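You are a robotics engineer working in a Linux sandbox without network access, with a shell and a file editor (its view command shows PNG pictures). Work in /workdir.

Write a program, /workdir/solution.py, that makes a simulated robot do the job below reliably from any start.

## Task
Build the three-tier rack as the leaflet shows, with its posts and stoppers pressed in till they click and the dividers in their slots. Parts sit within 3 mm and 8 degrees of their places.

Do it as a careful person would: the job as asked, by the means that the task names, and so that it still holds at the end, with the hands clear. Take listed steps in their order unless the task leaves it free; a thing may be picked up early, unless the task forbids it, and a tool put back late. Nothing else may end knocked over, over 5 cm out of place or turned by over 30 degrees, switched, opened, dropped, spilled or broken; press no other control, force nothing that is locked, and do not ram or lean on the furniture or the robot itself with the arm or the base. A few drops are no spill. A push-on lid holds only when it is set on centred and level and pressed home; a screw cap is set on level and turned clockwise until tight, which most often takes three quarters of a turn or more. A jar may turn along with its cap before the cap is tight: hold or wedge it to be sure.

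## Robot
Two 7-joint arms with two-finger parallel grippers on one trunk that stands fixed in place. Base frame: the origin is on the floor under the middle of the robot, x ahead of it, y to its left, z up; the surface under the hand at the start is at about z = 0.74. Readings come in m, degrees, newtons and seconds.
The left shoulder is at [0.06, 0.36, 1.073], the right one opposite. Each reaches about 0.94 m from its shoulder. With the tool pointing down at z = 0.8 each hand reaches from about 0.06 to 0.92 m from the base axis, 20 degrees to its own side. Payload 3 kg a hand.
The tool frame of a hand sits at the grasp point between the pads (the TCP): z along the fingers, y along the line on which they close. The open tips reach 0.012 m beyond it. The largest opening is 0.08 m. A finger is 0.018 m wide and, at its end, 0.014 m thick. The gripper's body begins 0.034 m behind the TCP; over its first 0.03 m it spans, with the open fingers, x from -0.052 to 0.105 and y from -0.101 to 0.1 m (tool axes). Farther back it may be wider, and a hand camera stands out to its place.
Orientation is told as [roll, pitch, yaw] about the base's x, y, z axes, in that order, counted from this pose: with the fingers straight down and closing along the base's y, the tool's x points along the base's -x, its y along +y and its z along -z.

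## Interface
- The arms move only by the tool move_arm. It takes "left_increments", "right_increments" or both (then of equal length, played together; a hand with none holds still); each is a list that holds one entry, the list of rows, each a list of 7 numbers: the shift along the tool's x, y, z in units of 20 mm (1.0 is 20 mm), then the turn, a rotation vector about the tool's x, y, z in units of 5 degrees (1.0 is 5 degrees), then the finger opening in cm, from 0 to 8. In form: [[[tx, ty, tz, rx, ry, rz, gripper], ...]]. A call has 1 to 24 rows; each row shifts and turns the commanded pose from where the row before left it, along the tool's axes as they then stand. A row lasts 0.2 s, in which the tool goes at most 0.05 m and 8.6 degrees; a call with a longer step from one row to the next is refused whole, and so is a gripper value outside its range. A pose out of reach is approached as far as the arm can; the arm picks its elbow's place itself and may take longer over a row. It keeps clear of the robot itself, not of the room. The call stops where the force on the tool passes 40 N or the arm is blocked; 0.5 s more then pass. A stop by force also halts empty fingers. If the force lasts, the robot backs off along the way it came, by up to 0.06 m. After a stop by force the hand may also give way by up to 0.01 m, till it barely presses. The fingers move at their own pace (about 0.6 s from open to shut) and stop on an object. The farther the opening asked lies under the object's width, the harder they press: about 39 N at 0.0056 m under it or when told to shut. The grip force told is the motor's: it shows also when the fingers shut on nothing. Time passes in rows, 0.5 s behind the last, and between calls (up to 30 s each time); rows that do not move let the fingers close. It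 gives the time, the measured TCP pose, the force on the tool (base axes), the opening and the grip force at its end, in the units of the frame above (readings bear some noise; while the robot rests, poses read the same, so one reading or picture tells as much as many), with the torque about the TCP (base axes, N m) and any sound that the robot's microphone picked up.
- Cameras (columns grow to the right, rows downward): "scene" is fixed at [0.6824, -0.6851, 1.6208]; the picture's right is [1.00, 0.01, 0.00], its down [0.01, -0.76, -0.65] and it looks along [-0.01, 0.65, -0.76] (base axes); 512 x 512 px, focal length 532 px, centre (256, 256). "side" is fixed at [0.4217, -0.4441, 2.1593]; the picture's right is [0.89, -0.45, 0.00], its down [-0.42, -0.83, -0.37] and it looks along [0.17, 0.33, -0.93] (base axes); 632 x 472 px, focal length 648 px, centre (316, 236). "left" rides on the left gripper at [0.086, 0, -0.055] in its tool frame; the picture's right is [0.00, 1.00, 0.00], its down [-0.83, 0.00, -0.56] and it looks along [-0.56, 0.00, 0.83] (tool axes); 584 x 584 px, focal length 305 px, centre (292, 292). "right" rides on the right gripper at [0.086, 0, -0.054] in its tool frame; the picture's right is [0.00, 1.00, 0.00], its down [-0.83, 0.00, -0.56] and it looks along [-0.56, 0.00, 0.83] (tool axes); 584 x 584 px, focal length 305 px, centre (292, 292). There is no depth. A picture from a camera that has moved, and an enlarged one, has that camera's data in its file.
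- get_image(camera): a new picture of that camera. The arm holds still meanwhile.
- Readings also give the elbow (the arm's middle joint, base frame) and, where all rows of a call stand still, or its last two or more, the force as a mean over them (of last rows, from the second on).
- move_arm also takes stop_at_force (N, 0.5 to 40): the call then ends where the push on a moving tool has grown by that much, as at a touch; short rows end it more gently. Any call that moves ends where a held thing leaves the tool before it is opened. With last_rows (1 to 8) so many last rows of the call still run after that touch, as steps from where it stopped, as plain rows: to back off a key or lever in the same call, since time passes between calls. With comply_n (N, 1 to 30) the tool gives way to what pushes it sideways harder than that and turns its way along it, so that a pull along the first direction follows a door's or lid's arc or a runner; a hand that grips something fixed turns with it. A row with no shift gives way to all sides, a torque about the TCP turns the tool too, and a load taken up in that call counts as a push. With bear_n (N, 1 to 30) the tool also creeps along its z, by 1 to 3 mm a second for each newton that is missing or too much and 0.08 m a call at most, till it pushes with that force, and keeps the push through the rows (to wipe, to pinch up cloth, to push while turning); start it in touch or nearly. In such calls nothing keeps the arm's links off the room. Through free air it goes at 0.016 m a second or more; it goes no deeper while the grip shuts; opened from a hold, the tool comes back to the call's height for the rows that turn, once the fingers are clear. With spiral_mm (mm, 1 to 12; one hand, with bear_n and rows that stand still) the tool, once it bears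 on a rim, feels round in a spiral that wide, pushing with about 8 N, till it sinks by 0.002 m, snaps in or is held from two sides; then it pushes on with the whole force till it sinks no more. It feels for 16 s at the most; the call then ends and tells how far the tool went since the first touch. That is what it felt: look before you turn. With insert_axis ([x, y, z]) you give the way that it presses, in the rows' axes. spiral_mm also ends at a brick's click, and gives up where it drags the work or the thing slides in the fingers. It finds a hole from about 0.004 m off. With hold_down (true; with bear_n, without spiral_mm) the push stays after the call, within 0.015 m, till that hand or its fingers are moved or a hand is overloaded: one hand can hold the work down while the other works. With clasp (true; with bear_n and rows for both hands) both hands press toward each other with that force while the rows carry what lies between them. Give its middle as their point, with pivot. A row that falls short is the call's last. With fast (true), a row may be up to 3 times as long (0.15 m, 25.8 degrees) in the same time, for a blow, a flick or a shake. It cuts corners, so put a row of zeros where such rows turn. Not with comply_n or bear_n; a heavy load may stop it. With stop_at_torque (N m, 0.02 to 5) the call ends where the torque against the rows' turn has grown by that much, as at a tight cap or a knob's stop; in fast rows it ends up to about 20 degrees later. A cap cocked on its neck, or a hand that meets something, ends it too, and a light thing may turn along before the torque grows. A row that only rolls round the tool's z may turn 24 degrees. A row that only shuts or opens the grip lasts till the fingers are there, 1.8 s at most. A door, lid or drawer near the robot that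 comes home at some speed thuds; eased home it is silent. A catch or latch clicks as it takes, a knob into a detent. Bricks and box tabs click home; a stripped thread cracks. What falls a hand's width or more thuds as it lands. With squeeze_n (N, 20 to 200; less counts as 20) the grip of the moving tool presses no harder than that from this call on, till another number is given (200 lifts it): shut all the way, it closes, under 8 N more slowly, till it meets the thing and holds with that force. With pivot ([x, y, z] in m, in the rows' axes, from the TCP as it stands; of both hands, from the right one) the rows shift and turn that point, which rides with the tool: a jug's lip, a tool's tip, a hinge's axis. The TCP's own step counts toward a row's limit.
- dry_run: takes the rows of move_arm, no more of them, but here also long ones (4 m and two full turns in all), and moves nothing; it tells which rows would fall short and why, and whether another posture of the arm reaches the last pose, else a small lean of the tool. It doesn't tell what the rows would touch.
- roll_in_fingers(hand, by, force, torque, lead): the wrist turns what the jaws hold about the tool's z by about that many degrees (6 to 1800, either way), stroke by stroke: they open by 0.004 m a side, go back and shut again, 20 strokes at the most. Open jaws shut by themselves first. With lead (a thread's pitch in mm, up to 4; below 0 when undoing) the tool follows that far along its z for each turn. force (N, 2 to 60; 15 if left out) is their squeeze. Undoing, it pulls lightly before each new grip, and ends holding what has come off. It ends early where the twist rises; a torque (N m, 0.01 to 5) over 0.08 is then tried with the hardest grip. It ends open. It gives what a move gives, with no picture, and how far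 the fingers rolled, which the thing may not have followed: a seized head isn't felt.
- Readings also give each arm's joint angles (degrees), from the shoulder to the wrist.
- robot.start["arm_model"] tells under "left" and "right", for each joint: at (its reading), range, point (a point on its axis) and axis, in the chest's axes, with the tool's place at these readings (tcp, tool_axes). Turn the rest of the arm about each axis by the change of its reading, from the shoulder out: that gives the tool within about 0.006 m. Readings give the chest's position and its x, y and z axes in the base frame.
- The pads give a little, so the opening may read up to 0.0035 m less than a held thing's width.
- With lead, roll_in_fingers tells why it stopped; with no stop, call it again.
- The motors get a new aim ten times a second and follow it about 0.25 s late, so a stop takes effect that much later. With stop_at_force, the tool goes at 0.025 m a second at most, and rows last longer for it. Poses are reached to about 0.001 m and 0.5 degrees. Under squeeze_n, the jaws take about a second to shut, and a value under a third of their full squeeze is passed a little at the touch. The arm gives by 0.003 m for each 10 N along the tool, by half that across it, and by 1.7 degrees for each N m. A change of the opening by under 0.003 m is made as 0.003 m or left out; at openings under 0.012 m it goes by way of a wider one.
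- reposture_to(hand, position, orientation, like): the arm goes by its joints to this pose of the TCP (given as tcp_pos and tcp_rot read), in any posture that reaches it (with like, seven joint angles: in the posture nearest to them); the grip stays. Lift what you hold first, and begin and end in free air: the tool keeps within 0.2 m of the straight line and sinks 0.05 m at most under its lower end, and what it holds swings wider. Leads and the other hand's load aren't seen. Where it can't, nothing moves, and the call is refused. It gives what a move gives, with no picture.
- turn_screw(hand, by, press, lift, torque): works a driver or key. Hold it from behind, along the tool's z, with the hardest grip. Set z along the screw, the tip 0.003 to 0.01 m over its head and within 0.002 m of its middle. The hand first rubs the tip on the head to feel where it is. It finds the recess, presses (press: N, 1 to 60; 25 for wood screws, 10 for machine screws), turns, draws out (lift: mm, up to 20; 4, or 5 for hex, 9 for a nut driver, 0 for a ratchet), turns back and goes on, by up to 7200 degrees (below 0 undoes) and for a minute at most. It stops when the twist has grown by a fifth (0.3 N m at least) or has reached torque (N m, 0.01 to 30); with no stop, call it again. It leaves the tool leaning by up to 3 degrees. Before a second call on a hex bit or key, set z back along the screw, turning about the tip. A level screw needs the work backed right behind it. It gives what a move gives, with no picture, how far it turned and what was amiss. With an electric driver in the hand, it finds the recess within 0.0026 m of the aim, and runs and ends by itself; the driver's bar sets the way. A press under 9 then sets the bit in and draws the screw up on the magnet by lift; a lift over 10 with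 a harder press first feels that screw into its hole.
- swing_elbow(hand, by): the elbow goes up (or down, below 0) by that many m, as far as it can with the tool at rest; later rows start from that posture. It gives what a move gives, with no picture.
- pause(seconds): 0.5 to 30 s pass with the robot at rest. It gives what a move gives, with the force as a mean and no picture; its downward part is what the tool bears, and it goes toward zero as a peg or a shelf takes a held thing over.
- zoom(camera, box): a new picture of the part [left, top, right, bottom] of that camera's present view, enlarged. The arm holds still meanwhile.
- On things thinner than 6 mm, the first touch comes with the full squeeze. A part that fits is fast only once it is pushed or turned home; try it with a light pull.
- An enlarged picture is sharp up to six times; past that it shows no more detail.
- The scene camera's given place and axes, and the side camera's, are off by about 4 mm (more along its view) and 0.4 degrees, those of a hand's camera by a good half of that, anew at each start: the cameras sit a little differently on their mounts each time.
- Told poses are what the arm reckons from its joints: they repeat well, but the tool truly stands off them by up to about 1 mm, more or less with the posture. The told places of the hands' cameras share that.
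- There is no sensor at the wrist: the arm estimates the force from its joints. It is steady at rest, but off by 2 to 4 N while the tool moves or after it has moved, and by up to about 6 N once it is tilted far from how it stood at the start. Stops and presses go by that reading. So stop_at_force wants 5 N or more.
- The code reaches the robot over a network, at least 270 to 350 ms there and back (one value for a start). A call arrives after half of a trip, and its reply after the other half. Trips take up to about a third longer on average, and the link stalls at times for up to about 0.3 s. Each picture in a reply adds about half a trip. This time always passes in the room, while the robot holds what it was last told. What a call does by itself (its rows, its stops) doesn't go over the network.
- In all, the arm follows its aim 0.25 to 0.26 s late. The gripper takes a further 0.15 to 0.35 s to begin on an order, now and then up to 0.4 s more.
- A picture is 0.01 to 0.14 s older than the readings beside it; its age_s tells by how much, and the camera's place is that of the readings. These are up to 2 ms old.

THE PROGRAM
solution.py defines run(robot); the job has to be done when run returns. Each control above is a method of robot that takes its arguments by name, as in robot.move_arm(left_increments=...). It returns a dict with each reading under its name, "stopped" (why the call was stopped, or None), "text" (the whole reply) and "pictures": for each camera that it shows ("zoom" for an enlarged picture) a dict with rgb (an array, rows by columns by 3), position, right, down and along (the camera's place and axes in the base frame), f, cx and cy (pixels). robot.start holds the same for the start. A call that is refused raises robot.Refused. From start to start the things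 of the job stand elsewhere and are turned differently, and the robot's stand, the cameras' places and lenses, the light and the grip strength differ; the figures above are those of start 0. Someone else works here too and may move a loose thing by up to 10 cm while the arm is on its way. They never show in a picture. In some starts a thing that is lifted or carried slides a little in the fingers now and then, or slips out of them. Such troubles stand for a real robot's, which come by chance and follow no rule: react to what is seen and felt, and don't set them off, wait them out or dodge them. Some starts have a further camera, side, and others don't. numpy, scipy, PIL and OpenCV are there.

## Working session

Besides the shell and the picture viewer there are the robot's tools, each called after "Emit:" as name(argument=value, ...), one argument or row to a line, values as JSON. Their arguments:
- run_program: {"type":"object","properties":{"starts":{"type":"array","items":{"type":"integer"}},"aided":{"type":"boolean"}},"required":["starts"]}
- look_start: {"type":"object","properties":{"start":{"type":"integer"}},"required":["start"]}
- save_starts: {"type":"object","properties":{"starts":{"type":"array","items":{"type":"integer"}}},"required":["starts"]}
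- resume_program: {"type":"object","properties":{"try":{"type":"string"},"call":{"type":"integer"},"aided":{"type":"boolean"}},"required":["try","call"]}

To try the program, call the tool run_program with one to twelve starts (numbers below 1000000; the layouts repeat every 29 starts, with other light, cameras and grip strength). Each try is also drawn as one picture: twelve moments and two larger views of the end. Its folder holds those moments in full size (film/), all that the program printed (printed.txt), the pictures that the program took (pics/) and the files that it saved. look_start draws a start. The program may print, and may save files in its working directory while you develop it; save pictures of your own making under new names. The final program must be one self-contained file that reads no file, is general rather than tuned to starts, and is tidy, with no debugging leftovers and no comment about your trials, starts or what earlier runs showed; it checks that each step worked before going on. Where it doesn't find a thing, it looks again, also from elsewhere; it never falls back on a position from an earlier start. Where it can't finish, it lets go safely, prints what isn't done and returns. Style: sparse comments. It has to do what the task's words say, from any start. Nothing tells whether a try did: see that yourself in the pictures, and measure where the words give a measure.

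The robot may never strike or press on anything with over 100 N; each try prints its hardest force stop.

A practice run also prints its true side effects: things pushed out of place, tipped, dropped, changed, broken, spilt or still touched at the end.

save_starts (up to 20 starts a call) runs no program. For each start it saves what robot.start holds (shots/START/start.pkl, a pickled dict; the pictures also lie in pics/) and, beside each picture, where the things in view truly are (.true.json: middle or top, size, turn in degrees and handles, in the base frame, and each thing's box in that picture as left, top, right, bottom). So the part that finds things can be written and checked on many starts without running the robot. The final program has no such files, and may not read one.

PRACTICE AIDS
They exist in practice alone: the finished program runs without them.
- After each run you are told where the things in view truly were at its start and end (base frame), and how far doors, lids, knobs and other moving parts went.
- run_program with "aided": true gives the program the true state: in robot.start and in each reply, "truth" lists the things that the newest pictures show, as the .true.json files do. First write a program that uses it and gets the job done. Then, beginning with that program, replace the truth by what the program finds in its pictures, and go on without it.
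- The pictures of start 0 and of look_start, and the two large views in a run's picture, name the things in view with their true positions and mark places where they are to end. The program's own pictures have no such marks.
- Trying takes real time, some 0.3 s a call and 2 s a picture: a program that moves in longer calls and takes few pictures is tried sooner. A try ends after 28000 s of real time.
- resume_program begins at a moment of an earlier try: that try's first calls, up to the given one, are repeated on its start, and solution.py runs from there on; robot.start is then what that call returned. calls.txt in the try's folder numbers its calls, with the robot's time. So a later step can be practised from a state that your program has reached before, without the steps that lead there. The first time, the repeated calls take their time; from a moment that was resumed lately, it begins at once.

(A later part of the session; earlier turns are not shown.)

```bash
cd /workdir && cat src/40_arm*
```

```text
BALLS = MM * np.array([(0, -35, -5, 32), (0, 35, -5, 32), (0, -70, -70, 48), (0, 0, -70, 55), (0, 70, -70, 48),
                       (85, 0, -72, 38), (0, 0, -140, 80), (0, 0, -210, 70)])
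FOREARM = np.array([(along / 5, 0) for along in range(6)] + [(0, 0.08), (0.25, 0.065)])
Posture = namedtuple('Posture', 'stretch roll bend twist wrist hinge elbow')


class Trouble(Exception):
    """A step went wrong and may be tried again."""


def frames(stances):
    """A stance is x, y, z, yaw, roll and pitch, which tips the hand about its closing axis."""
    stances = np.atleast_2d(stances)
    (cy, cr, cp), (sy, sr, sp), zero = np.cos(stances[:, 3:].T * DEG), np.sin(stances[:, 3:].T * DEG), 0 * stances[:, 0]
    return np.array([[sy * sr * sp - cy * cp, -sy * cr, -cy * sp - sy * sr * cp, stances[:, 0]],
                     [-sy * cp - cy * sr * sp, cy * cr, cy * sr * cp - sy * sp, stances[:, 1]],
                     [cr * sp, sr, -cr * cp, stances[:, 2]], [zero, zero, zero, zero + 1]]).transpose(2, 0, 1)


def stance_of(tool, yaw):
    angles = Rotation.from_matrix(tool[..., :3, :3] @ DOWN).as_euler('ZXY', degrees=True)
    angles[..., 0] = yaw + wrap(angles[..., 0] - yaw)
    return np.concatenate([tool[..., :3, 3], angles], -1)


def raised(stance, height):
    return stance + np.array([0, 0, height, 0, 0, 0])


def paced(path, step, turn=7.5):
    """Even steps along a path of stances."""
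    path = np.asarray(path)
    moves = np.diff(path, axis=0)
    spans = np.maximum(np.linalg.norm(moves[:, :3], axis=1) / step, np.abs(moves[:, 3:]).sum(1) / turn)
    clock = np.concatenate([[0], np.cumsum(spans + 1e-9)])
    ticks = np.linspace(0, clock[-1], int(np.ceil(clock[-1])) + 1)
    return np.column_stack([np.interp(ticks, clock, values) for values in path.T])


def rows_along(path, opening):
    tools = frames(path)
    steps = np.linalg.inv(tools[:-1]) @ tools[1:]
    turns = Rotation.from_matrix(steps[:, :3, :3]).as_rotvec(degrees=True)
    return np.column_stack([steps[:, :3, 3] / 0.02, turns / 5, np.full(len(steps), opening * 100)]).tolist()


class Arm:
    def __init__(self, robot, side):
        start = robot.start
        self.robot, self.side, self.sign = robot, side, 1 if side == 'left' else -1
        self.chest = pose(start['chest position'], np.transpose(start['chest axes']))
        self.model = {key: np.array(value) for key, value in start['arm_model'][side].items()}
        self.shoulder = apply(self.chest, self.model['point'][0])
        self.other = self.held = self.hold = self.origin = self.dropped = None
        self.read(start)
        self.stance = stance_of(self.tool, self.sign * self.joints[6] + heading(self.tool[:3, 3] - self.shoulder))
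        self.opening, self.clearance = 0.08, 0.02
        self.parked = np.array([0.6, 0.57 * self.sign, 1.11, 0, 0, 0])
        self.clicked = False
        self.eye = Eye()
        self.lens = start['pictures'][side]
        self.mount = inverse(self.tool) @ camera_pose(self.lens)

    def read(self, reply):
        turn = Rotation.from_euler('xyz', reply[f'{self.side}_tcp_rot'], degrees=True).as_matrix() @ DOWN
        self.tool = pose(reply[f'{self.side}_tcp_pos'], turn)
        self.joints = np.array(reply[f'{self.side}_joint angles'])
        self.force = np.array(reply[f'{self.side}_force'])
        self.width = reply[f'{self.side}_grip_width']
        self.time = reply['t']  #D
        if self.held:
            self.held.pose = self.tool @ self.hold

    def follow(self, path, **options):
        """Plays a path that begins at the present stance. Gives the reason if it was stopped."""
        rows = rows_along(path, self.opening)
        spoil(self, rows, options); path = np.vstack([path] + [path[-1:]] * 9)  #D
        for first in range(0, len(rows), 24):
            try:
                reply = self.robot.move_arm(**{f'{self.side}_increments': [rows[first:first + 24]]}, **options)
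            except self.robot.Refused as refusal:
                raise Trouble(f'a move was refused: {refusal}') from None
            self.read(reply)
            self.other.read(reply)
            self.clicked |= any(word in reply['text'] for word in ('snap', 'click'))
            aim = path[min(first + 24, len(rows))]
            # The joints move in small steps, so only a part of a small error is taken up.
            share = 1 if reply['stopped'] or self.miss(aim) > 2.5 * MM else 0.35
            self.stance = aim + share * (stance_of(self.tool, aim[3]) - aim)
            note_reply(self, reply, aim, options)  #D
            self.check_grip('left the tool' in (reply['stopped'] or ''))
            self.other.check_grip()
            if reply['stopped']:
                return reply['stopped']
        return None

    def check_grip(self, gone=False):
        if self.held and not self.clicked and (gone or self.width < 1.2 * MM):
            self.dropped, self.held = self.held, None
            raise Trouble(f'the {self.dropped} slipped out')

    def line(self, goal, step=0.02, **options):
        return self.follow(paced([self.stance, goal], step), **options)

    def go(self, path):
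        stopped = self.follow(path)
        if stopped:
            raise Trouble(f'the {self.side} arm was stopped: {stopped}')

    def miss(self, goal):
        error = stance_of(self.tool, goal[3]) - goal
        return np.linalg.norm(error[:3]) + 0.06 * DEG * np.linalg.norm(error[3:])

    def settle(self, goal):
        for _ in range(3):
            self.go(paced([self.stance, goal], 0.012))
            if self.miss(goal) < 1.7 * MM:
                return
        if self.miss(goal) > 4 * MM:
            raise Trouble(f'the {self.side} arm falls short')

    def lower(self, depth, force, step):
        return self.line(raised(self.stance, -depth), step, stop_at_force=force)

    def ease(self):
        """Takes the push off what the hand has set down."""
        for _ in range(3):
            if self.force[2] > 6:
                self.line(raised(self.stance, (self.force[2] - 3) * 0.35 * MM))

    def grip(self, opening):
        self.opening = opening
        self.follow(np.array([self.stance, self.stance]))

    def take(self, thing, clearance):
        """Notes how a thing is held, and the opening that lets it go."""
        self.held, self.hold, self.clearance, self.clicked = thing, inverse(self.tool) @ thing.pose, clearance, False

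    def release(self, opening):
        self.held = None
        self.grip(opening)

    def linkage(self, joints):
        """The tool's pose in the chest's axes at these joint angles, and how it moves with each of them."""
        frame, axes = np.eye(4), []
        for angle, point, axis in zip(joints - self.model['at'], self.model['point'], self.model['axis']):
            axes.append((apply(frame, point), frame[:3, :3] @ axis))
            turn = spin(unit(axis) * angle * DEG)
            frame = frame @ pose(point - turn @ point, turn)
        tool = frame @ pose(self.model['tcp'], self.model['tool_axes'].T)
        return tool, np.array([[*np.cross(axis, tool[:3, 3] - point), *(0.15 * axis)] for point, axis in axes]).T

    def offset(self, joints, goal):
        """How far a pose in the chest's axes is from the tool's at these joint angles, and the joints' effects."""
        tool, rates = self.linkage(joints)
        turn = Rotation.from_matrix(goal[:3, :3] @ tool[:3, :3].T).as_rotvec()
        return np.concatenate([goal[:3, 3] - tool[:3, 3], 0.15 * turn]), rates

    def solved(self, joints, goal, free=1):
        """The joint angles that reach a pose by the least motion, as the arm itself would."""
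        for _ in range(3):
            error, rates = self.offset(joints, goal)
            rates = rates * free
            step = np.linalg.solve(rates.T @ rates + 1e-5 * np.eye(7), rates.T @ error) / DEG
            joints = joints + np.clip(step, -10, 10)
        return joints

    def reposture(self, stance, like):
        orientation = Rotation.from_matrix(frames(stance)[0, :3, :3] @ DOWN).as_euler('xyz', degrees=True)
        try:
            reply = self.robot.reposture_to(hand=self.side, position=stance[:3].tolist(),
                                            orientation=orientation.tolist(), like=list(map(float, like)))
        except self.robot.Refused:
            note('      refused', st(stance), np.rint(like))  #D
            return False
        self.read(reply)
        self.stance = stance if self.miss(stance) < 5 * MM else self.unwound(stance_of(self.tool, 0.0))
        note_reply(self, reply, stance, 'elbow')  #D
        self.check_grip()
        return True

    def raise_elbow(self, slack):
        """Brings the elbow back on top, where the plans expect it. The tool may stray by the slack meanwhile."""
        if abs(self.joints[2]) < 14:
            return
        kept, joints, postures = self.linkage(self.joints)[0], self.joints, []
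        free, (low, high) = np.arange(7) != 2, self.model['range'].T

        def stray(angles):
            return np.linalg.norm(self.offset(angles, kept)[0])

        for twist in np.linspace(joints[2], 0, int(abs(joints[2]) / 3) + 1)[1:]:
            joints = self.solved(np.where(free, joints, twist), kept, free)
            if stray(joints) < 2 * MM and (joints > low + 6).all() and (joints < high - 6).all():
                postures.append(joints)
        while postures and abs(self.joints[2] - postures[-1][2]) > 8:
            near = [k for k, like in enumerate(postures) if stray((self.joints + like) / 2) < slack]
            if not near or not self.reposture(self.stance, postures[near[-1]]):
                return
            postures = postures[near[-1] + 1:]

    def glide(self, path):
        """Follows a path through free air, with a halt wherever the elbow would drift too far."""
        first, joints = 0, self.joints
        for k, tool in enumerate(inverse(self.chest) @ frames(path)):
            joints = self.solved(joints, tool)
            if abs(joints[2]) > 45 and first + 2 < k < len(path) - 2:
                self.go(np.vstack([self.stance, path[first + 1:k + 1]]))
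                self.raise_elbow(0.012)
                first, joints = k, self.joints
        self.go(np.vstack([self.stance, path[first + 1:]]))

    def untangle(self):
        """Goes by the joints to the parking place if the arm has wound itself into another posture."""
        if abs(self.joints[2]) > 70 or abs(self.joints[4]) > 130 or self.joints[5] < -10:
            note('   UNTANGLE', self.joints)  #D
            self.follow(paced([self.stance, raised(self.stance, max(1.2 - self.stance[2], 0.01))], 0.02))
            for height in (0.1, 0.2, 0.3):
                if self.reposture(raised(self.parked, height), (-20, 5, 0, 100, 0, 75, -20)):
                    return

    def shot(self, about=None, size=None):
        """A picture from the hand camera, enlarged to show this size about a point if one is given."""
        if about is None:
            picture = self.robot.get_image(camera=self.side)['pictures'][self.side]
        else:
            x, y, depth = apply(inverse(self.tool @ self.mount), about)
            f, centre = self.lens['f'], np.array([self.lens['cx'], self.lens['cy']])
            half = int(np.clip(size / 2 * f / max(depth, 0.05), 50, centre.min() - 1))
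            middle = np.clip(centre + f * np.array([x, y]) / max(depth, 0.05), half, 2 * centre - half).astype(int)
            box = [*(middle - half).tolist(), *(middle + half).tolist()]
            picture = self.robot.zoom(camera=self.side, box=box)['pictures']['zoom']
        return Shot(picture, self.eye, [(self.tool, fingers(self.width) + PALM),
                                        (self.other.tool, fingers(self.other.width) + PALM + WRIST)])

    def posture(self, stances):
        """The arm's postures with the elbow on top."""
        stances = np.atleast_2d(stances)
        tools = frames(stances)
        pointing = tools[:, :3, 2]
        flange = tools[:, :3, 3] - 0.207 * pointing
        offset = square(flange - self.shoulder, pointing)
        stretch = np.linalg.norm(flange - 0.088 * offset - self.shoulder, axis=1)
        roll, bend = 0, 180
        for _ in range(5):
            wrist = flange - 0.088 * offset
            span = np.linalg.norm(wrist - self.shoulder, axis=1, keepdims=True)
            line = (wrist - self.shoulder) / span
            up = square(UP, line)
            along = np.minimum((span ** 2 + 0.3266 ** 2 - 0.3928 ** 2) / (2 * span), 0.3266)
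            elbow = self.shoulder + along * line + np.sqrt(np.maximum(0.3266 ** 2 - along ** 2, 0)) * up
            forearm = unit(wrist - elbow)
            forearm = 0.978 * forearm - 0.21 * square(up, forearm)
            offset = square(forearm, pointing)
            hinge = np.cross(offset, pointing)
            roll = np.maximum(roll, between(hinge, np.cross(up, line)))
            bend = np.minimum(bend, between(forearm, pointing))
        twist = np.arctan2(-(offset * tools[:, :3, 1]).sum(1), -(offset * tools[:, :3, 0]).sum(1)) / DEG
        wound = stances[:, 3] - heading(stances[:, :3] - self.shoulder)
        return Posture(stretch, roll, bend, self.sign * (wound + wrap(twist - wound)), wrist, hinge, elbow)

    def unwound(self, stances):
        """The same poses with the yaw counted within the wrist's range."""
        middle = heading(stances[..., :3] - self.shoulder) - 45 * self.sign
        return np.concatenate([stances[..., :3], (middle + wrap(stances[..., 3] - middle))[..., None],
                               stances[..., 4:]], -1)

    def strain(self, stances, rise=0.0):
        """How awkward each stance is, infinite where it is out of reach."""
        stances = np.atleast_2d(stances)
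        stretch, roll, bend, twist, *_ = self.posture(stances)
        cramp = np.maximum(0.44 - stretch, 0) / 0.05
        stretch = np.maximum(stretch, self.posture(raised(stances, rise)).stretch - 0.004)
        cost = ((np.maximum(stretch - 0.64, 0) / 0.06) ** 2 + 2 * ramp(stretch, 0.7, 0.717) + cramp ** 2
                + 1.5 * (np.maximum(25 - bend, 0) / 18) ** 2 + (np.maximum(roll - 75, 0) / 40) ** 2
                + 0.5 * (stances[:, 5] / 45) ** 2 + 0.5 * ((twist + 30) / 160) ** 2)
        possible = (stretch < 0.717) & (bend > 11) & (roll < 115) & (np.abs(twist + 45) < 155)
        return np.where(possible & (np.abs(stances[:, 5]) < 100), cost, np.inf)

    def aimed(self, point, yaw, pitch, distance, gaze=34):
        """The stance that shows a point at this angle from the fingers' direction."""
        stance = np.array([0, 0, 0, yaw, 0, pitch], float)
        stance[:3] = point - apply(frames(stance)[0], self.mount[:3, 3] + distance * spin([0, -gaze * DEG, 0]) @ UP)
        return stance

    def bulk(self, stances):
        """Balls that cover the arm and what it holds."""
        balls = BALLS
        if self.held:
            cloud = apply(self.hold, CLOUDS[self.held.kind])
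            balls = np.vstack([balls, np.pad(cloud[::len(cloud) // 30], ((0, 0), (0, 1)), constant_values=0.02)])
        hand = np.vstack([apply(tool, balls[:, :3]) for tool in frames(stances)])
        forearm = self.forearm(stances).reshape(-1, 3)
        radii = np.tile(balls[:, 3], len(hand) // len(balls))
        return np.vstack([hand, forearm]), np.concatenate([radii, np.full(len(forearm), 0.075)])

    def gap(self, stances):
        """How far these stances keep from the other arm."""
        (mine, my_radii), (its, its_radii) = self.bulk(stances), self.other.bulk(self.other.stance)
        return (np.linalg.norm(mine[:, None] - its, axis=2) - my_radii[:, None] - its_radii).min()

    def hides(self, points, cameras):
        """Which of these cameras the hand's body keeps from seeing all of the points."""
        back, hidden = inverse(self.tool), np.zeros(len(cameras), bool)
        for point, solid in itertools.product(apply(back, points), PALM + WRIST):
            hidden |= np.isfinite(solid.entry(point, unit(apply(back, cameras) - point)))
        return hidden

    def forearm(self, stances):
        """Points along the forearm and on the plate at its inner side."""
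        wrist, hinge, elbow = (value[:, None] for value in self.posture(stances)[4:])
        return wrist + FOREARM[:, :1] * (elbow - wrist) - self.sign * FOREARM[:, 1:] * hinge
```

```bash
cd /workdir && cat src/50_planning*
```

```text
BODY = np.vstack([solid.cloud(0.01) for solid in PALM + WRIST[:2]] + [solid.cloud(0.014) for solid in WRIST[2:]])
FINGERS = np.array([solid.cloud(0.003) for solid in fingers(0.0)])
CLOUDS = {kind: np.vstack([solid.cloud(0.012 if kind == 'tray' else 0.006) for solid in solids])
          for kind, solids in SHAPES.items()}
PITCHES = (0, -12, 12, -22, 22, -30, 30, -38, 38, -45, 45)
SLACK = 5 * MM
LIFT = 0.02
LIKENESS = np.array([20, 20, 20, 0.05, 0, 0.05])


def finger_cloud(opening, stride=1):
    shift = np.multiply.outer(opening, [[0, 0.5, 0]])
    return np.concatenate([FINGERS[0, ::stride] - shift, FINGERS[1, ::stride] + shift], -2)


def hand_cloud(opening, held=None, hold=None):
    return np.vstack([BODY, finger_cloud(opening, 5)] + ([apply(hold, CLOUDS[held.kind])] if held else []))


def carried(stances, cloud):
    tools = frames(stances)
    return cloud @ tools[:, :3, :3].transpose(0, 2, 1) + tools[:, None, :3, 3]


class Room:
    """The heights of everything on the table, grown by several margins. The hand comes and goes from above."""

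    def __init__(self, bench, things):
        self.top = bench.heights(things)
        unknown = np.abs(FLOOR[..., 1] - bench.kit.pose[1, 3]) > 0.43 if bench.kit else True
        self.tight = cv2.dilate(self.top, disc(0.002))
        # A fingertip may brush a loose stopper, which gives way.
        fixed = bench.heights([thing for thing in things if thing not in bench.loose('stopper')])
        self.firm = np.maximum(cv2.dilate(fixed, disc(0.002)), cv2.erode(self.top, disc(0.002)))
        self.snug = cv2.dilate(self.top, disc(0.006))
        self.wide = cv2.dilate(np.maximum(self.top, np.float32(TABLE + 0.1) * unknown), disc(0.018))
        self.broad = cv2.dilate(self.top, np.ones((61, 61), np.uint8))
        self.known = {}

    @staticmethod
    def sunk(level, points):
        return (level[cell_of(points)] - points[..., 2]).max(-1)

    def sift(self, arm, stances, openings, costs, slack):
        """The numbers of the stances that pass a quick test for room, the cheapest first."""
        order = np.argsort(costs)[:np.isfinite(costs).sum()]
        for batch in np.split(order, range(60, len(order), 300)) if len(order) else ():
            tips = carried(stances[batch], finger_cloud(openings[batch], 13))
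            depth = np.maximum(self.sunk(self.firm, tips), self.sunk(self.snug, carried(stances[batch], BODY[::9])))
            yield from batch[(depth < slack) & (self.sunk(self.broad, arm.forearm(stances[batch])) < -0.07)]

    def crowding(self, stance, opening):
        """How far the hand has to be raised from a stance so as not to touch, and how cramped it then is."""
        key = (opening, *np.rint(stance * (1e4, 1e4, 1e4, 5, 5, 5)))
            tips, body = carried(stance, finger_cloud(opening))[0], carried(stance, BODY)[0]
            rise = max(self.sunk(self.firm, tips) + 0.8 * MM, self.sunk(self.snug, body) + 3 * MM, 0)
            self.known[key] = rise, (300 * rise + 2 * (self.sunk(self.tight, tips) > rise)
                                     + 0.4 * ramp(self.sunk(self.snug, tips) - rise, 0, 0.006)
                                     + 0.8 * ramp(self.sunk(self.wide, body) - rise, -0.012, 0.02))

    def in_sight(self, camera, point):
        line = point + unit(camera - point) * np.arange(0.03, np.linalg.norm(camera - point), 0.005)[:, None]
        return self.sunk(self.tight, line) < 0

    def route(self, arm, start, goal, cloud, level=False):
        """The corners of a path that goes up, across within reach, and down."""
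        path = paced([start, goal], 0.01, 3)
        if len(path) <= 3:
            return [path]
        along = np.linspace(0, 1, len(path))
        if not level:
            path[:, 5] *= 1 - ramp(abs(goal[3] - start[3]), 40, 120) * np.minimum(1.3 * np.sin(np.pi * along), 1)
        low, free = path[:, 2].copy(), ramp(np.minimum(along, 1 - along) * len(path), 0, 4)
        gaps = np.abs(along[:, None] - along) * len(path)
        for _ in range(4):
            stretch, roll, bend, *_ = arm.posture(path)
            # A straight wrist could flip over, so the hand points more nearly down there.
            straight = np.maximum(ramp(bend, 16, 8), ramp(roll, 100, 130)) * (not level)
            path[:, 5] *= 1 - 0.5 * np.max(straight - 0.12 * gaps, axis=1) * free
            excess = np.max(np.maximum(stretch - 0.695, 0) - 0.004 * gaps, axis=1) * free
            path[:, :2] -= 1.1 * excess[:, None] * unit(path[:, :2] - arm.shoulder[:2])
            need = path[:, 2] + np.maximum(self.sunk(self.wide, carried(path, cloud)) + LIFT,
                                           self.sunk(self.broad, arm.forearm(path)) + 0.08)
            need = np.maximum(np.max(need - 0.012 * np.maximum(gaps - 2, 0), axis=1), low)
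            path[:, 2] = np.minimum(np.maximum.accumulate(need), np.maximum.accumulate(need[::-1])[::-1])
        return [np.array([start, path[0]]), path, np.array([path[-1], goal])]


def sweep(legs, step):
    """Rows' stances along the legs of a route, which keep its corners."""
    pieces = [paced(leg, step)[1:] for leg in legs if np.abs(leg[-1] - leg[0]).max() > 1e-5]
    return np.vstack([legs[0][:1], *pieces, legs[-1][-1:]])


def backed(stance, distance):
    """A stance drawn back along the fingers."""
    return stance - np.pad(distance * frames(stance)[0, :3, 2], (0, 3))


def pinches(frame, points, opening, pitches=PITCHES):
    """Grips that close along a frame's y at these points of it (mm, with a cost), either way round."""
    for (*point, cost), turn, pitch in itertools.product(points, (0, 180), pitches):
        yield stance_of(frame @ frames([*np.multiply(point, MM), turn, 0, pitch])[0], 0.0), opening, cost


def overhang(pitch):
    """How far the fingers reach below the grasp point."""
    return 0.012 * np.cos(pitch * DEG) + 0.009 * abs(np.sin(pitch * DEG))


def fan(thing, points, yaws, opening):
    """Grips on a round part at these points and yaws at every pitch, with the fingertips above its underside."""
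    for ((x, y, z), cost), yaw, pitch in itertools.product(points, yaws, PITCHES):
        rise = 0 if thing.upright else max(overhang(pitch) + 1.6 * MM - RADIUS[thing.kind], 0)
        yield np.array([x, y, z + rise, yaw, 0, pitch]), opening, cost


def grips(thing):
    """Ways to take hold of a thing that leave it as it lies: the stance, the opening and a cost."""
    if thing.kind == 'tray':
        for turn, wall, cost in ((0, 61.5, 0), (180, 61.5, 0), (90, 91.5, 0.4), (270, 91.5, 0.4)):
            yield from pinches(thing.pose @ flat(0, 0, 0, turn), [(0, wall, 30, cost)], 0.022)
    elif thing.kind == 'divider':
        yield from pinches(thing.pose, [(x, 0, 32, abs(x) / 40) for x in range(-30, 31, 15)], 0.02)
    else:
        heights = {('post', True): ((69, 0), (74, 0.3)), ('post', False): ((62, 0), (50, 0.3), (72, 0.4), (40, 1)),
                   ('stopper', True): ((28, 0), (31, 0.5)),
                   ('stopper', False): ((24, 0), (27, 0.15), (29, 0.4), (31, 0.8))}[thing.kind, thing.upright]
        bearing = heading(thing.pose[:3, 2])
        yield from fan(thing, [(apply(thing.pose, UP * height * MM), cost) for height, cost in heights],
                       range(0, 360, 15) if thing.upright else (bearing, bearing + 180), 2 * RADIUS[thing.kind] + 0.014)


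def seizes(thing):
    """Grips on a part that only have to get it off its place. A stopper may turn between the pads."""
    if thing.upright or thing.kind == 'tray':
        yield from grips(thing)
    elif thing.kind == 'divider':
        face = thing.pose @ pose(0.02 * UP, spin([-np.sign(thing.pose[2, 1]) * 90 * DEG, 0, 0]))
        for (opening, cost), pitch in itertools.product(((0.054, 0), (0.046, 1)), PITCHES[:7]):
            points = [(side * x, 0, overhang(pitch) / MM - 2, cost + abs(x - 40) / 20 + abs(pitch) / 12)
                      for side in (-1, 1) for x in (30, 40, 50)]
            yield from pinches(face, points, opening, [pitch])
    else:
        middle, bearing = thing.middle, heading(thing.pose[:3, 2])
        offsets = (-0.005, 0, 0.005) if thing.kind == 'stopper' else np.arange(-0.04, 0.041, 0.01)
        for turn in range(0, 360, 15 if thing.kind == 'stopper' else 180):
            frame = flat(*middle, bearing + turn)
            slope = (frame[:3, 0] @ thing.pose[:3, 2]) * thing.pose[2, 2]
            across = apply(inverse(frame) @ thing.pose, CLOUDS[thing.kind])[:, 1]
            awkward = 1.5 * abs(np.sin(2 * turn * DEG)) + 0.5 * abs(np.sin(turn * DEG))
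            for play, cost in ((0.011, awkward), (0.005, awkward + 0.5)):
                points = [(apply(frame, (x, (across.min() + across.max()) / 2, slope * x)),
                           cost + 0.6 * abs(x) / offsets[-1]) for x in offsets]
                yield from fan(thing, points, [bearing + turn], np.ptp(across) + play)


def presses(thing):
    """Ways to rest the shut fingers on a part that lies: the stance and a cost."""
    cloud, long = apply(thing.pose, CLOUDS[thing.kind]), thing.pose[:3, 0 if thing.kind == 'divider' else 2]
    for along in (0,) if thing.kind == 'stopper' else (0, -0.02, 0.02, -0.035, 0.035):
        point = thing.middle + along * long
        point[2] = cloud[np.linalg.norm(cloud[:, :2] - point[:2], axis=1) < 0.01, 2].max()
        for yaw, pitch in itertools.product(range(0, 360, 15), PITCHES):
            edge = apply(frames([0, 0, 0, yaw, 0, pitch])[0], (-0.009 * np.sign(pitch), 0, 0.012))
            yield np.array([*point - edge, yaw, 0, pitch]), 30 * abs(along)


def dragged(arm, thing, shift, room):
    """The cost and the stance of the best press with which an arm can drag a part this far."""
    stances, costs = (np.array(values) for values in zip(*presses(thing)))
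    stances, shift = arm.unwound(stances), np.pad(shift, (0, 3))
    costs = costs + np.maximum(arm.strain(stances, 0.05), arm.strain(stances + shift, 0.05))
    best = np.inf, None
    for k in room.sift(arm, stances, np.zeros(len(costs)), costs, MM):
        if costs[k] >= best[0]:
            break
        path = paced([stances[k], stances[k] + shift], 0.015)
        rise, cost = np.max([room.crowding(stance, 0.0) for stance in path], axis=0)
        if rise < MM and costs[k] + cost < best[0] and room.sunk(room.broad, arm.forearm(path)).max() < -0.07:
            best = costs[k] + cost, stances[k]
    return best


def squared(thing, yaw):
    """The pose that a round part takes when the pads turn it square to them."""
    if thing.upright:
        return thing.pose @ flat(0, 0, 0, yaw - heading(thing.pose[:3, 0]))
    bearing = heading(-thing.pose[:3, 2])
    return lying(thing.kind, thing.middle, bearing + wrap(yaw - bearing, 180), lean(thing.pose)).pose


def alike(kind, goal, cost=0.0):
    """Goals that look the same as this one."""
    return [(goal @ flat(0, 0, 0, turn), cost) for turn in (range(0, 360, 15) if kind in RADIUS else (0, 180))]


def setting(arm, hold, opening, goals, room, yaw, limit=np.inf, slack=0.0):
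    """The cost, stance and goal of the best way to set down what is held like this."""
    targets, costs = (np.array(values) for values in zip(*goals))
    stances = arm.unwound(stance_of(targets @ inverse(hold), 0.0))
    costs = costs + arm.strain(stances, 0.06) + np.abs(stances[:, 3] - yaw) / 300
    best = limit, None, None
    for k in room.sift(arm, stances, np.full(len(goals), opening), np.where(costs < limit, costs, np.inf), slack):
        if costs[k] >= best[0]:
            break
        rise, cost = room.crowding(stances[k], opening)
        if rise <= slack and costs[k] + cost + 1000 * rise < best[0]:
            best = costs[k] + cost + 1000 * rise, stances[k], targets[k]
    return best


@dataclass
class Plan:
    cost: float
    arm: Arm
    thing: Thing
    ways: object
    pick: np.ndarray
    opening: float
    goals: list


def planned(arm, thing, ways, goals, before, after, near=None, limit=np.inf, extra=0.0):
    """The best of these ways for an arm to take a thing in one room, and to set it at one of the goals in another."""
    picks, openings, costs = (np.array(values) for values in zip(*ways(thing)))
    picks = arm.unwound(picks)
    costs = costs + extra + arm.strain(picks, 0.1 if thing.kind == 'post' else 0.05)
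    if near is not None:
        costs = costs + np.minimum(np.abs(picks - near) @ LIKENESS, 1.5)
    for failed in thing.failed:
        costs = costs + 3 * ramp(np.abs(picks - failed) @ LIKENESS, 2, 0)
    best, least = None, min(cost for _, cost in goals) if goals else 0
    for k in before.sift(arm, picks, openings, costs, SLACK):
        if costs[k] + least >= limit:
            break
        rise, cost = before.crowding(picks[k], openings[k])
        pick, cost = raised(picks[k], rise), costs[k] + cost if rise < SLACK else np.inf
        if goals and cost + least < limit:
            turns = thing.kind in RADIUS and (thing.upright or abs(wrap(pick[3] - heading(thing.pose[:3, 2]), 180)) < 50)
            hold = inverse(frames(pick)[0]) @ (squared(thing, pick[3]) if turns else thing.pose)
            rest, place, _ = setting(arm, hold, openings[k], goals, after, pick[3], limit - cost)
            cost = np.inf if place is None else cost + rest
        if cost < limit:
            best, limit = Plan(cost, arm, thing, ways, pick, openings[k], goals), cost
    return best


def handover(giver, goals, room):
    """How a divider held by its edges can pass to the other hand: both stances, and its pose in that hand."""
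    taker, body = giver.other, PALM + WRIST + fingers(0.056)
    reach = np.vstack([hand_cloud(0.02) - UP * back for back in (0, 0.02, 0.05)])
    holds = []
    for hold in (giver.hold, giver.hold @ pose(0.04 * UP, DOWN)):
        for stance, opening, cost in grips(Thing('divider', 'yellow', np.eye(4))):
            grip = frames(stance)[0]
            points = apply(hold @ grip, reach)
            gap = min((points @ solid.planes[:, :3].T + solid.planes[:, 3]).max(1).min() for solid in body)
            if gap > 5 * MM:
                cost += setting(taker, inverse(grip), opening, goals, room, 0.0)[0] + 2 * ramp(gap, 0.015, 0.005)
                holds.append((hold @ grip, inverse(grip), cost))
    best, limit = None, np.inf
    for x, z, yaw, roll in itertools.product((0.5, 0.58), (1.0, 1.15) * bool(holds), range(0, 360, 30), (-45, 45)):
        mine = giver.unwound(np.array([x, 0, z, yaw, roll, 0.0]))
        tools = frames(mine)[0] @ np.array([entry[0] for entry in holds])
        stances = taker.unwound(stance_of(tools, 0.0))
        costs = giver.strain(mine) + taker.strain(stances) + [entry[2] for entry in holds] + 2 * z
        costs[tools[:, 2, 2] > -0.4] = np.inf
        k = np.argmin(costs)
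        if costs[k] < limit:
            hands = [apply(tool, hand_cloud(0.06)) for tool in (frames(mine)[0], tools[k])]
            apart = np.linalg.norm(giver.forearm(mine)[0][:, None] - taker.forearm(stances[k])[0], axis=2).min()
            if (apart > 0.22 and giver.sign * (hands[0][:, 1].mean() - hands[1][:, 1].mean()) > 0.05
                    and room.sunk(room.wide, np.vstack(hands)) < -2 * LIFT):
                best, limit = (mine, stances[k], holds[k][1]), costs[k]
    note('   handover', len(holds), round(float(limit), 2), best and (st(best[0]), st(best[1]), twist(best[2])))  #D
    return best
```

```bash
cd /workdir && sed -n 1,400p src/60_job*
```

```text
PEGS = [flat(x, y, TRAY_HEIGHT - PEG) for x, y in SOCKETS]
SEATS = {'divider': [flat(x, 0, 0.004, 90) for x in SLOTS], 'post': PEGS, 'stopper': PEGS, 'tray': [flat(0, 0, TIER)]}
STEPS = [('divider', 'lavender'), ('post', 'lavender'), ('tray', 'lavender'), ('post', 'pink'), ('tray', 'pink'),
         ('divider', 'teal'), ('stopper', 'teal')]
DEPTH = {'divider': 0.036, 'post': PEG, 'stopper': PEG, 'tray': 0.012}
WIDTH = {'divider': (0.002, 0.007), 'post': (0.014, 0.021), 'stopper': (0.014, 0.046), 'tray': (0.0012, 0.008)}
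VIEWS = [(0, -15), (90, 0), (170, 25)]
PECKS = MM * np.array([(0, 0), (0, 1), (0, -1), (0, 0), (1, 0), (-1, 0), (0, 0), (0, 2), (0, -2)])


class GiveUp(Exception):
    """The job cannot be finished."""


class Worker:
    """Moves the arms about the bench, and takes, sets down and fits single parts."""

    def __init__(self, robot):
        self.arms = self.left, self.right = Arm(robot, 'left'), Arm(robot, 'right')
        self.left.other, self.right.other = self.right, self.left
        self.bench = Bench()

    def room(self, without=None):
        gone = [part for thing in (without, self.left.held, self.right.held) if thing for part in self.bench.stack(thing)]
        return Room(self.bench, [thing for thing in self.bench.things if thing not in gone])

    def way(self, arm, goal, room):
        """The stances up and across to above the goal, and those down to it."""
        level = arm.held is not None and arm.held.kind == 'tray'
        legs = room.route(arm, arm.stance, goal, hand_cloud(arm.opening, arm.held, arm.hold), level)
        parts = [legs[:-1], legs[-1:]] if len(legs) > 1 and legs[-1][0, 2] > goal[2] + 0.04 else [legs]
        return [sweep(part, 0.03 if arm.held else 0.045) for part in parts]

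    def fly(self, arm, way):
        arm.glide(way[0])
        arm.raise_elbow(0.1 if arm.miss(arm.parked) < 0.02 and not arm.held else 0.008)
        for path in way[1:]:
            arm.go(np.vstack([arm.stance, path[1:]]))

    def park(self, arm):
        arm.untangle()
        if arm.miss(arm.parked) > 0.02:
            self.fly(arm, self.way(arm, arm.parked, self.room()))

    def travel(self, arm, goal):
        arm.untangle()
        way = self.way(arm, goal, self.room())
        if arm.gap(np.vstack(way)) < 0.02:
            self.park(arm.other)
        self.fly(arm, way)
        if arm.miss(goal) > 0.01:
            raise Trouble(f'the {arm.side} arm falls short')

    def look(self, arm, point, turn, pitch, distance=0.27):
        room, cloud = self.room(), hand_cloud(0.08)
        stance = arm.aimed(point, -arm.sign * turn, pitch, distance, 22)
        stance[2] = max(stance[2], 0.94)
        for _ in range(100):
            stretch, roll, bend = (value[0] for value in arm.posture(stance)[:3])
            if not 0.38 < stretch < 0.685:
                stance[:2] += 0.005 * np.sign(0.5 - stretch) * unit(stance[:2] - arm.shoulder[:2])
            elif bend < 14 or roll > 100:
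                stance[5] *= 0.9
            elif (room.sunk(room.wide, apply(frames(stance)[0], cloud)) > -LIFT
                  or room.sunk(room.broad, arm.forearm(stance)[0]) > -0.08):
                stance[2] += 0.01
        arm.opening = 0.08
        self.travel(arm, stance)
        return arm.shot()

    def look_round(self, x, y):
        arm = min((arm for arm in self.arms if not arm.held), key=lambda arm: abs(y - arm.shoulder[1]))
        height = max(self.room().top[cell_of(np.array([x, y]))], BOARD)
        return [self.look(arm, (x, y, height), *view) for view in VIEWS]

    def survey(self):
        if RESUME and self.bench.things: return  #D
        bench = self.bench = Bench()
        shots = []
        for x, y in ((0.56, 0.23), (0.66, 0.34), (0.5, 0.14)):
            for arm in self.arms:
                self.travel(arm, np.array([x, arm.sign * y - 0.03, 1.1, 0, 0, 0]))
                shots.append(arm.shot())
            bench.find_trays(shots, 0.15)
            if not bench.missing('tray'):
                break
        else:
            raise Trouble('a tray is not to be seen')
        trays = sorted(bench.things, key=lambda tray: -tray.middle[1])
        for arm, tray in ((self.left, trays[0]), (self.right, trays[2])):
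            shots += [self.look(arm, tray.middle - (0.04, 0, 0), *view) for view in VIEWS]
        shots.append(self.look(self.right, trays[1].middle, 170, 25, 0.33))
        drifts = {shot: spread(0.5, 0.04) for shot in shots}
        fit(shots, bench.scene, [resting(thing) for thing in bench.things], (8, 4, 2), drifts, spread(2.5, 0.25))
        bench.find_standing(shots)
        bench.find_kit()
        if bench.kit is None:
            raise Trouble('the posts and dividers are not to be seen')
        fit(shots, bench.scene, [resting(thing) for thing in bench.things], (4, 2), drifts, spread(2.5, 0.25))
        bench.find_leaflet(shots)
        bench.find_table(shots)
        bench.find_stoppers(shots)
        note_bench(bench)  #D
        self.search(bench.doubts)

    def search(self, spots):
        """Looks round these spots, and then over the whole table, till every part is found."""
        bench, shots, visited = self.bench, [], []
        spots = list(spots) + [apply(bench.kit.pose, (x, y, 0))[:2] for x in (0.06, 0.24) for y in (0.25, -0.25)]
        while spots and len(visited) < 9 and any(bench.missing(kind) for kind in COUNTS):
            spot = spots.pop(0)
            if all(np.linalg.norm(np.subtract(spot, other)) > 0.06 for other in visited):
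                note('search', np.array(spot), {kind: bench.missing(kind) for kind in COUNTS})  #D
                visited.append(spot)
                shots += self.look_round(*spot)
                dump(f'search{_LOG["pic"]:03d}_{len(visited)}', self, shots[-3:])  #D
                bench.doubts = []
                known = list(bench.things)  #D
                bench.find_trays(shots)
                bench.find_strays(shots)
                bench.find_stoppers(shots)
                note_picture('search', shots[-3:], [t for t in bench.things if t not in known], bench.scene)  #D
                for t in bench.things: note('   found', t, t.middle, 'lean', round(lean(t.pose))) if t not in known else None  #D
                spots = bench.doubts[:len(visited) % 2] + spots

    def review(self):
        """Checks from above that the loose things are where they were, and looks for those that are not."""
        bench, spots = self.bench, []
        shots = [self.look(self.left if y > 0 else self.right, apply(bench.kit.pose, (0.1, y, 0)), *view, 0.33)
                 for y in (0.25, -0.25, -0.01) for view in VIEWS[:2]]
        note_picture('review', shots[::2], bench.things, bench.scene)  #D
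        for thing in [thing for kind in COUNTS for thing in bench.loose(kind)]:
            shown = sum(len(shot.outline(thing, bench.scene)[0]) for shot in shots)
            if shown > 30 and not bench.confirm(shots, thing):
                spots.append(thing.middle[:2])
                if bench.load(thing):
                    self.find_rack(thing)
                else:
                    bench.things.remove(thing)
        self.search(spots)

    def find_rack(self, tier):
        tier = max((part for part in self.bench.stack(tier) if part.kind == 'tray'), key=lambda part: part.pose[2, 3])
        self.bench.find_rack(self.look_round(*tier.middle[:2]), tier)

    def lose(self, thing):
        for part in self.bench.stack(thing):
            self.bench.things.remove(part)
        self.search([thing.middle[:2]])

    def confirm(self, arm, thing):
        shot = arm.shot()
        there = self.bench.confirm([shot], thing)
        note_picture(f'at_{thing.kind}', [shot], [thing], self.bench.scene)  #D
        if not there:
            if self.bench.load(thing):
                self.find_rack(thing)
            else:
                self.lose(thing)
            raise Trouble(f'the {thing} is not where it was')

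    def choose(self, things, ways, goals, before=None, after=None):
        """The best plan for taking one of these things to one of these goals, if there is any."""
        before, best = before or self.room(), None
        for thing in things:
            later = after or (self.room(thing) if thing.kind == 'tray' else before)
            for arm in self.arms:
                extra = 0.0
                if thing.kind == 'post' and thing.upright:
                    # Posts beside the rack go first. The right arm reaches only the nearest ones, which are kept for it.
                    extra = (4 * ramp(self.bench.from_rack(thing), 0.05, 0.08) + (arm is self.right)
                             + 20 * max(arm.sign * (other.middle - thing.middle)[1] for other in things))
                best = planned(arm, thing, ways, goals, before, later, None, best.cost if best else np.inf, extra) or best
        return best

    def pick(self, plan):
        arm, thing = plan.arm, plan.thing
        note(f'pick {thing} at', thing.middle, arm.side, f'cost {plan.cost:.2f}', st(plan.pick))  #D
        above = 0.06 if thing.kind == 'tray' else 0.045
        for _ in range(3):
            arm.opening = 0.05 if thing.upright and thing.kind not in RADIUS else 0.08
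            self.travel(arm, self.hover(arm, plan.pick, above))
            self.confirm(arm, thing)
            plan = planned(arm, thing, plan.ways, plan.goals, self.room(), self.room(thing), plan.pick)
            if plan is None:
                raise Trouble(f'the {thing} does not lie as it seemed')
            if arm.miss(self.hover(arm, plan.pick, above)) < 0.015:
                break
        note('   grip', st(plan.pick), f'{plan.opening:.3f} cost {plan.cost:.2f}')  #D
        thing.failed.append(plan.pick)
        arm.opening = plan.opening
        self.travel(arm, raised(arm.stance, -0.003))
        self.travel(arm, raised(plan.pick, above - 0.003))
        arm.settle(raised(plan.pick, above - 0.012))
        if arm.line(plan.pick, 0.005, stop_at_force=10) and arm.miss(plan.pick) > 4 * MM:
            raise Trouble(f'the fingers met something on the way to the {thing}')
        edgewise = thing.kind == 'divider' and not thing.upright
        if edgewise:
            arm.lower(0.003, 6, 0.001)
            arm.ease()
        arm.grip(0.0)
        narrowest, widest = (0.033, 0.043) if edgewise else WIDTH[thing.kind]
        if not narrowest < arm.width < widest:
            raise Trouble(f'the fingers missed the {thing}')
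        thing.failed.clear()
        arm.origin = thing.pose
        aside = apply(inverse(arm.tool), plan.pick[:3]) * (1, 0, 1)
        if thing.kind in RADIUS and arm.width < 0.024:
            thing.pose = squared(thing, plan.pick[3])
        self.bench.move(thing, arm.tool @ pose(aside) @ inverse(frames(plan.pick)[0]) @ thing.pose)
        arm.take(thing, plan.opening)
        arm.go(paced([arm.stance, raised(arm.stance, 0.03)], 0.008))
        return arm

    def hover(self, arm, pick, height):
        """The stance above a grip at which the fingers can stand open."""
        room = self.room()
        tips = apply(frames(pick)[0], finger_cloud(arm.opening))
        return raised(pick, max(height, room.sunk(room.snug, tips) + 0.005))

    def watch(self, arm, point):
        """Brings the free hand to where its camera sees the other hand's work from the side."""
        helper, room = arm.other, self.room()
        helper.opening = 0.08
        stances = [helper.aimed(point, yaw, slope - 56, distance) for yaw in range(0, 360, 15)
                   for slope in (20, 30, 40) for distance in (0.26, 0.32, 0.4)]
        stances = np.vstack([helper.stance, helper.unwound(np.array(stances))])
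        cameras = frames(stances) @ helper.mount
        sight = point - cameras[:, :3, 3]
        distance = np.linalg.norm(sight, axis=1)
        costs = (0.5 * helper.strain(stances) + 4 * distance + 4 * (1 - np.abs(unit(sight) @ arm.tool[:3, 1]))
                 + np.minimum(np.abs(stances - helper.stance) @ LIKENESS / 6, 0.5)
                 + 5 * arm.hides(point + 0.012 * np.vstack([np.eye(3), -np.eye(3)]), cameras[:, :3, 3]))
        costs[(unit(sight) * cameras[:, :3, 2]).sum(1) < 0.95] = np.inf
        for k in np.argsort(costs)[:np.isfinite(costs).sum()]:
            if (helper.gap(stances[k]) > 0.03 and room.in_sight(cameras[k, :3, 3], point)
                    and room.sunk(room.wide, apply(frames(stances[k])[0], hand_cloud(0.08))) < -LIFT
                    and room.sunk(room.broad, helper.forearm(stances[k])[0]) < -0.08):
                way = self.way(helper, stances[k], room)
                if helper.gap(np.vstack(way)) > 0.01:
                    note(f'   watch {k} cost {costs[k]:.2f}', st(stances[k]))  #D
                    if k:
                        self.fly(helper, way)
                    return True
        note('   no watch')  #D
        return False

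    def inspect(self, arm, tier, point, watched):
        """Measures how the held part lies in the fingers, and where the tier stands."""
        thing, bench = arm.held, self.bench
        shots = [arm.shot()]
        if watched:
            shots.append(arm.other.shot(point, 0.16 if thing.kind in RADIUS else 0.3))
        play = spread((4, 0.2, 4), (0.1, 8, 0.1)) if thing.kind == 'divider' else spread((4, 0.6, 4), (1.5, 8, 1.5))
        groups = [Loose([thing], arm.tool, play),
                  Loose(bench.stack(tier), tier.pose, spread((4, 4, 0), (0, 0, 2)))]
        former = tier.pose
        before = thing.pose  #D
        dump(f'insp{_LOG["pic"] + 1:03d}', self, shots)  #D
        drifts = {shot: spread(1.5, 0.2) for shot in shots}
        quality = fit(shots, bench.scene, groups, (10, 6, 3, 2, 2), drifts, faint=True)
        note('   inspect', [(str(t), q[0], round(q[1], 2)) for t, q in quality.items()][:2], 'held', twist(inverse(arm.tool) @ thing.pose @ inverse(before) @ arm.tool), 'tier', twist(inverse(former) @ tier.pose), 'drift', *[twist(sh.drift) for sh in shots])  #D
        note_picture(f'insp_{thing.kind}', shots, list(quality), bench.scene, True)  #D
        if quality[tier][1] < 0.35:
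            bench.move(tier, former)
            self.find_rack(tier)
            raise Trouble(f'the {tier} is not where it was')
        if quality[thing][1] < 0.25:
            raise Trouble(f'the {thing} does not lie in the fingers as expected')
        arm.take(thing, arm.clearance)

    def aim(self, arm, goals):
        cost, stance, goal = setting(arm, arm.hold, arm.clearance, goals, self.room(), arm.stance[3], slack=SLACK)
        if goal is None:
            raise Trouble(f'the {arm.held} cannot be set down as it is held')
        note('   aim', st(stance), round(cost, 1))  #D
        return stance, goal

    def lay(self, arm, goals):
        """Sets the held part down on the table."""
        thing = arm.held
        stance, goal = self.aim(arm, goals)
        self.travel(arm, raised(stance, 0.025))
        arm.settle(raised(stance, 0.018))
        arm.line(raised(stance, -0.003), 0.003, stop_at_force=7)
        arm.ease()
        arm.release(arm.clearance)
        self.bench.move(thing, goal)
        arm.go(paced([arm.stance, raised(arm.stance, 0.035)], 0.01))
        self.travel(arm, raised(stance, 0.05))
        arm.opening = 0.08
        self.travel(arm, raised(stance, 0.06))
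        self.confirm(arm, thing)

    def drag(self, arm, thing, press, shift):
        """Slides a part along under the shut fingers."""
        arm.opening = 0.0
        self.travel(arm, raised(press, 0.03))
        arm.settle(raised(press, 0.012))
        arm.line(raised(press, -0.012), 0.002, stop_at_force=7)
        start = raised(arm.stance, -2.5 * MM)
        arm.follow(np.vstack([arm.stance, paced([start, start + np.pad(shift, (0, 3))], 0.005)]), stop_at_force=20)
        self.bench.move(thing, pose((arm.stance - start)[:3] * (1, 1, 0)) @ thing.pose)
        arm.go(paced([arm.stance, raised(arm.stance, 0.04)], 0.01))
        if not self.bench.confirm(self.look_round(*thing.middle[:2]), thing):
            self.lose(thing)
            raise Trouble(f'the {thing} did not follow the fingers')

    def pass_over(self, giver, goals):
        """The other hand takes a divider by its faces from the hand that holds it by its edges."""
        taker, thing = giver.other, giver.held
        meeting = handover(giver, goals, self.room())
        if meeting is None:
            raise Trouble('the divider cannot be passed to the other hand')
        mine, its, hold = meeting
        self.park(taker)
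        self.travel(giver, mine)
        taker.opening = 0.05
        self.fly(taker, self.way(taker, backed(its, 0.16), self.room()))
        taker.settle(backed(its, 0.05))
        thing.pose = giver.tool @ inverse(frames(mine)[0]) @ frames(its)[0] @ hold
        shots = [taker.shot(), giver.shot()]
        group = Loose([thing], giver.tool, spread((4, 1, 3), (3, 6, 2)))
        before = thing.pose  #D
        share = fit(shots, self.bench.scene, [group], (8, 4, 2), {shot: spread(1, 0.2) for shot in shots})[thing][1]
        note('   pass', round(share, 2), twist(inverse(before) @ thing.pose))  #D
        note_picture('pass', shots, [thing], self.bench.scene)  #D
        giver.take(thing, 0.056)
        its = stance_of(thing.pose @ inverse(hold), its[3])
        taker.opening = 0.02
        try:
            taker.settle(backed(its, 0.03))
            if share < 0.3 or taker.line(its, 0.005, stop_at_force=10) and taker.miss(its) > 4 * MM:
                raise Trouble('the other hand does not get to the divider')
            giver.held = None
            taker.grip(0.0)
            if WIDTH['divider'][0] < taker.width < WIDTH['divider'][1]:
                taker.take(thing, 0.02)
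                taker.origin = giver.origin
                giver.release(0.056)
            else:
                taker.release(0.02)
                giver.held = thing
                raise Trouble('the other hand missed the divider')
        finally:
            free = giver if taker.held or taker.dropped else taker
            free.line(backed(free.stance, 0.16))
            self.park(free)
        return taker

    def place(self, arm, goals, tier):
        """Fits the held part to its seat on a tier of the rack."""
        thing = arm.held
        first, goal = self.aim(arm, goals)
        seat, depth = inverse(tier.pose) @ goal, DEPTH[thing.kind]

        def stance(height, offset=(0, 0)):
            return stance_of(tier.pose @ seat @ pose((*offset, height)) @ inverse(arm.hold), first[3])

        def height():
            return thing.pose[2, 3] - (tier.pose @ seat)[2, 3]

        self.travel(arm, stance(depth + LIFT))
        point = goal[:3, 3] + UP * (depth + LIFT)
        watched = self.watch(arm, point)
        for offset in PECKS:
            for _ in range(0 if offset.any() else 3):
                if arm.miss(stance(depth + LIFT)) > 5 * MM:
                    arm.settle(stance(depth + LIFT))
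                self.inspect(arm, tier, point, watched)
                if arm.miss(stance(depth + LIFT)) < 5 * MM:
                    break
            arm.settle(stance(depth + 0.005, offset))
            arm.line(stance(-0.005, offset), 0.0025, stop_at_force=7)
            note(f'   down to {height() * 1000:.1f} mm, aside', mm(thing.pose[:2, 3] - (tier.pose @ seat)[:2, 3]))  #D
            if arm.clicked or height() < 3.5 * MM:
                break
            arm.go(paced([arm.stance, raised(arm.stance, depth + 0.007 - height())], 0.008))
        else:
            raise Trouble(f'the {thing} does not go into its place')
        if thing.kind in RADIUS:
            for force in (16, 24, 32):
                if not arm.clicked:
                    arm.lower(0.004 + force * 0.6 * MM, force, 0.0012)
            note(f'   pressed to {height() * 1000:.1f} mm, clicked', arm.clicked)  #D
            if not arm.clicked:
                raise Trouble(f'the {thing} does not click')
        arm.ease()
        arm.release(arm.clearance)
        thing.pose, thing.tray = tier.pose @ seat, tier
        arm.go(paced([arm.stance, raised(arm.stance, 0.045)], 0.012))
        if thing.kind not in RADIUS:
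            shots = [arm.shot()] + ([arm.other.shot(point, 0.3)] if watched else [])
            if not self.seated(shots, thing) and not self.seated(self.look_round(*thing.middle[:2]), thing):
                self.lose(thing)
                raise Trouble(f'the {thing} does not sit in its place')

    def seated(self, shots, thing):
```

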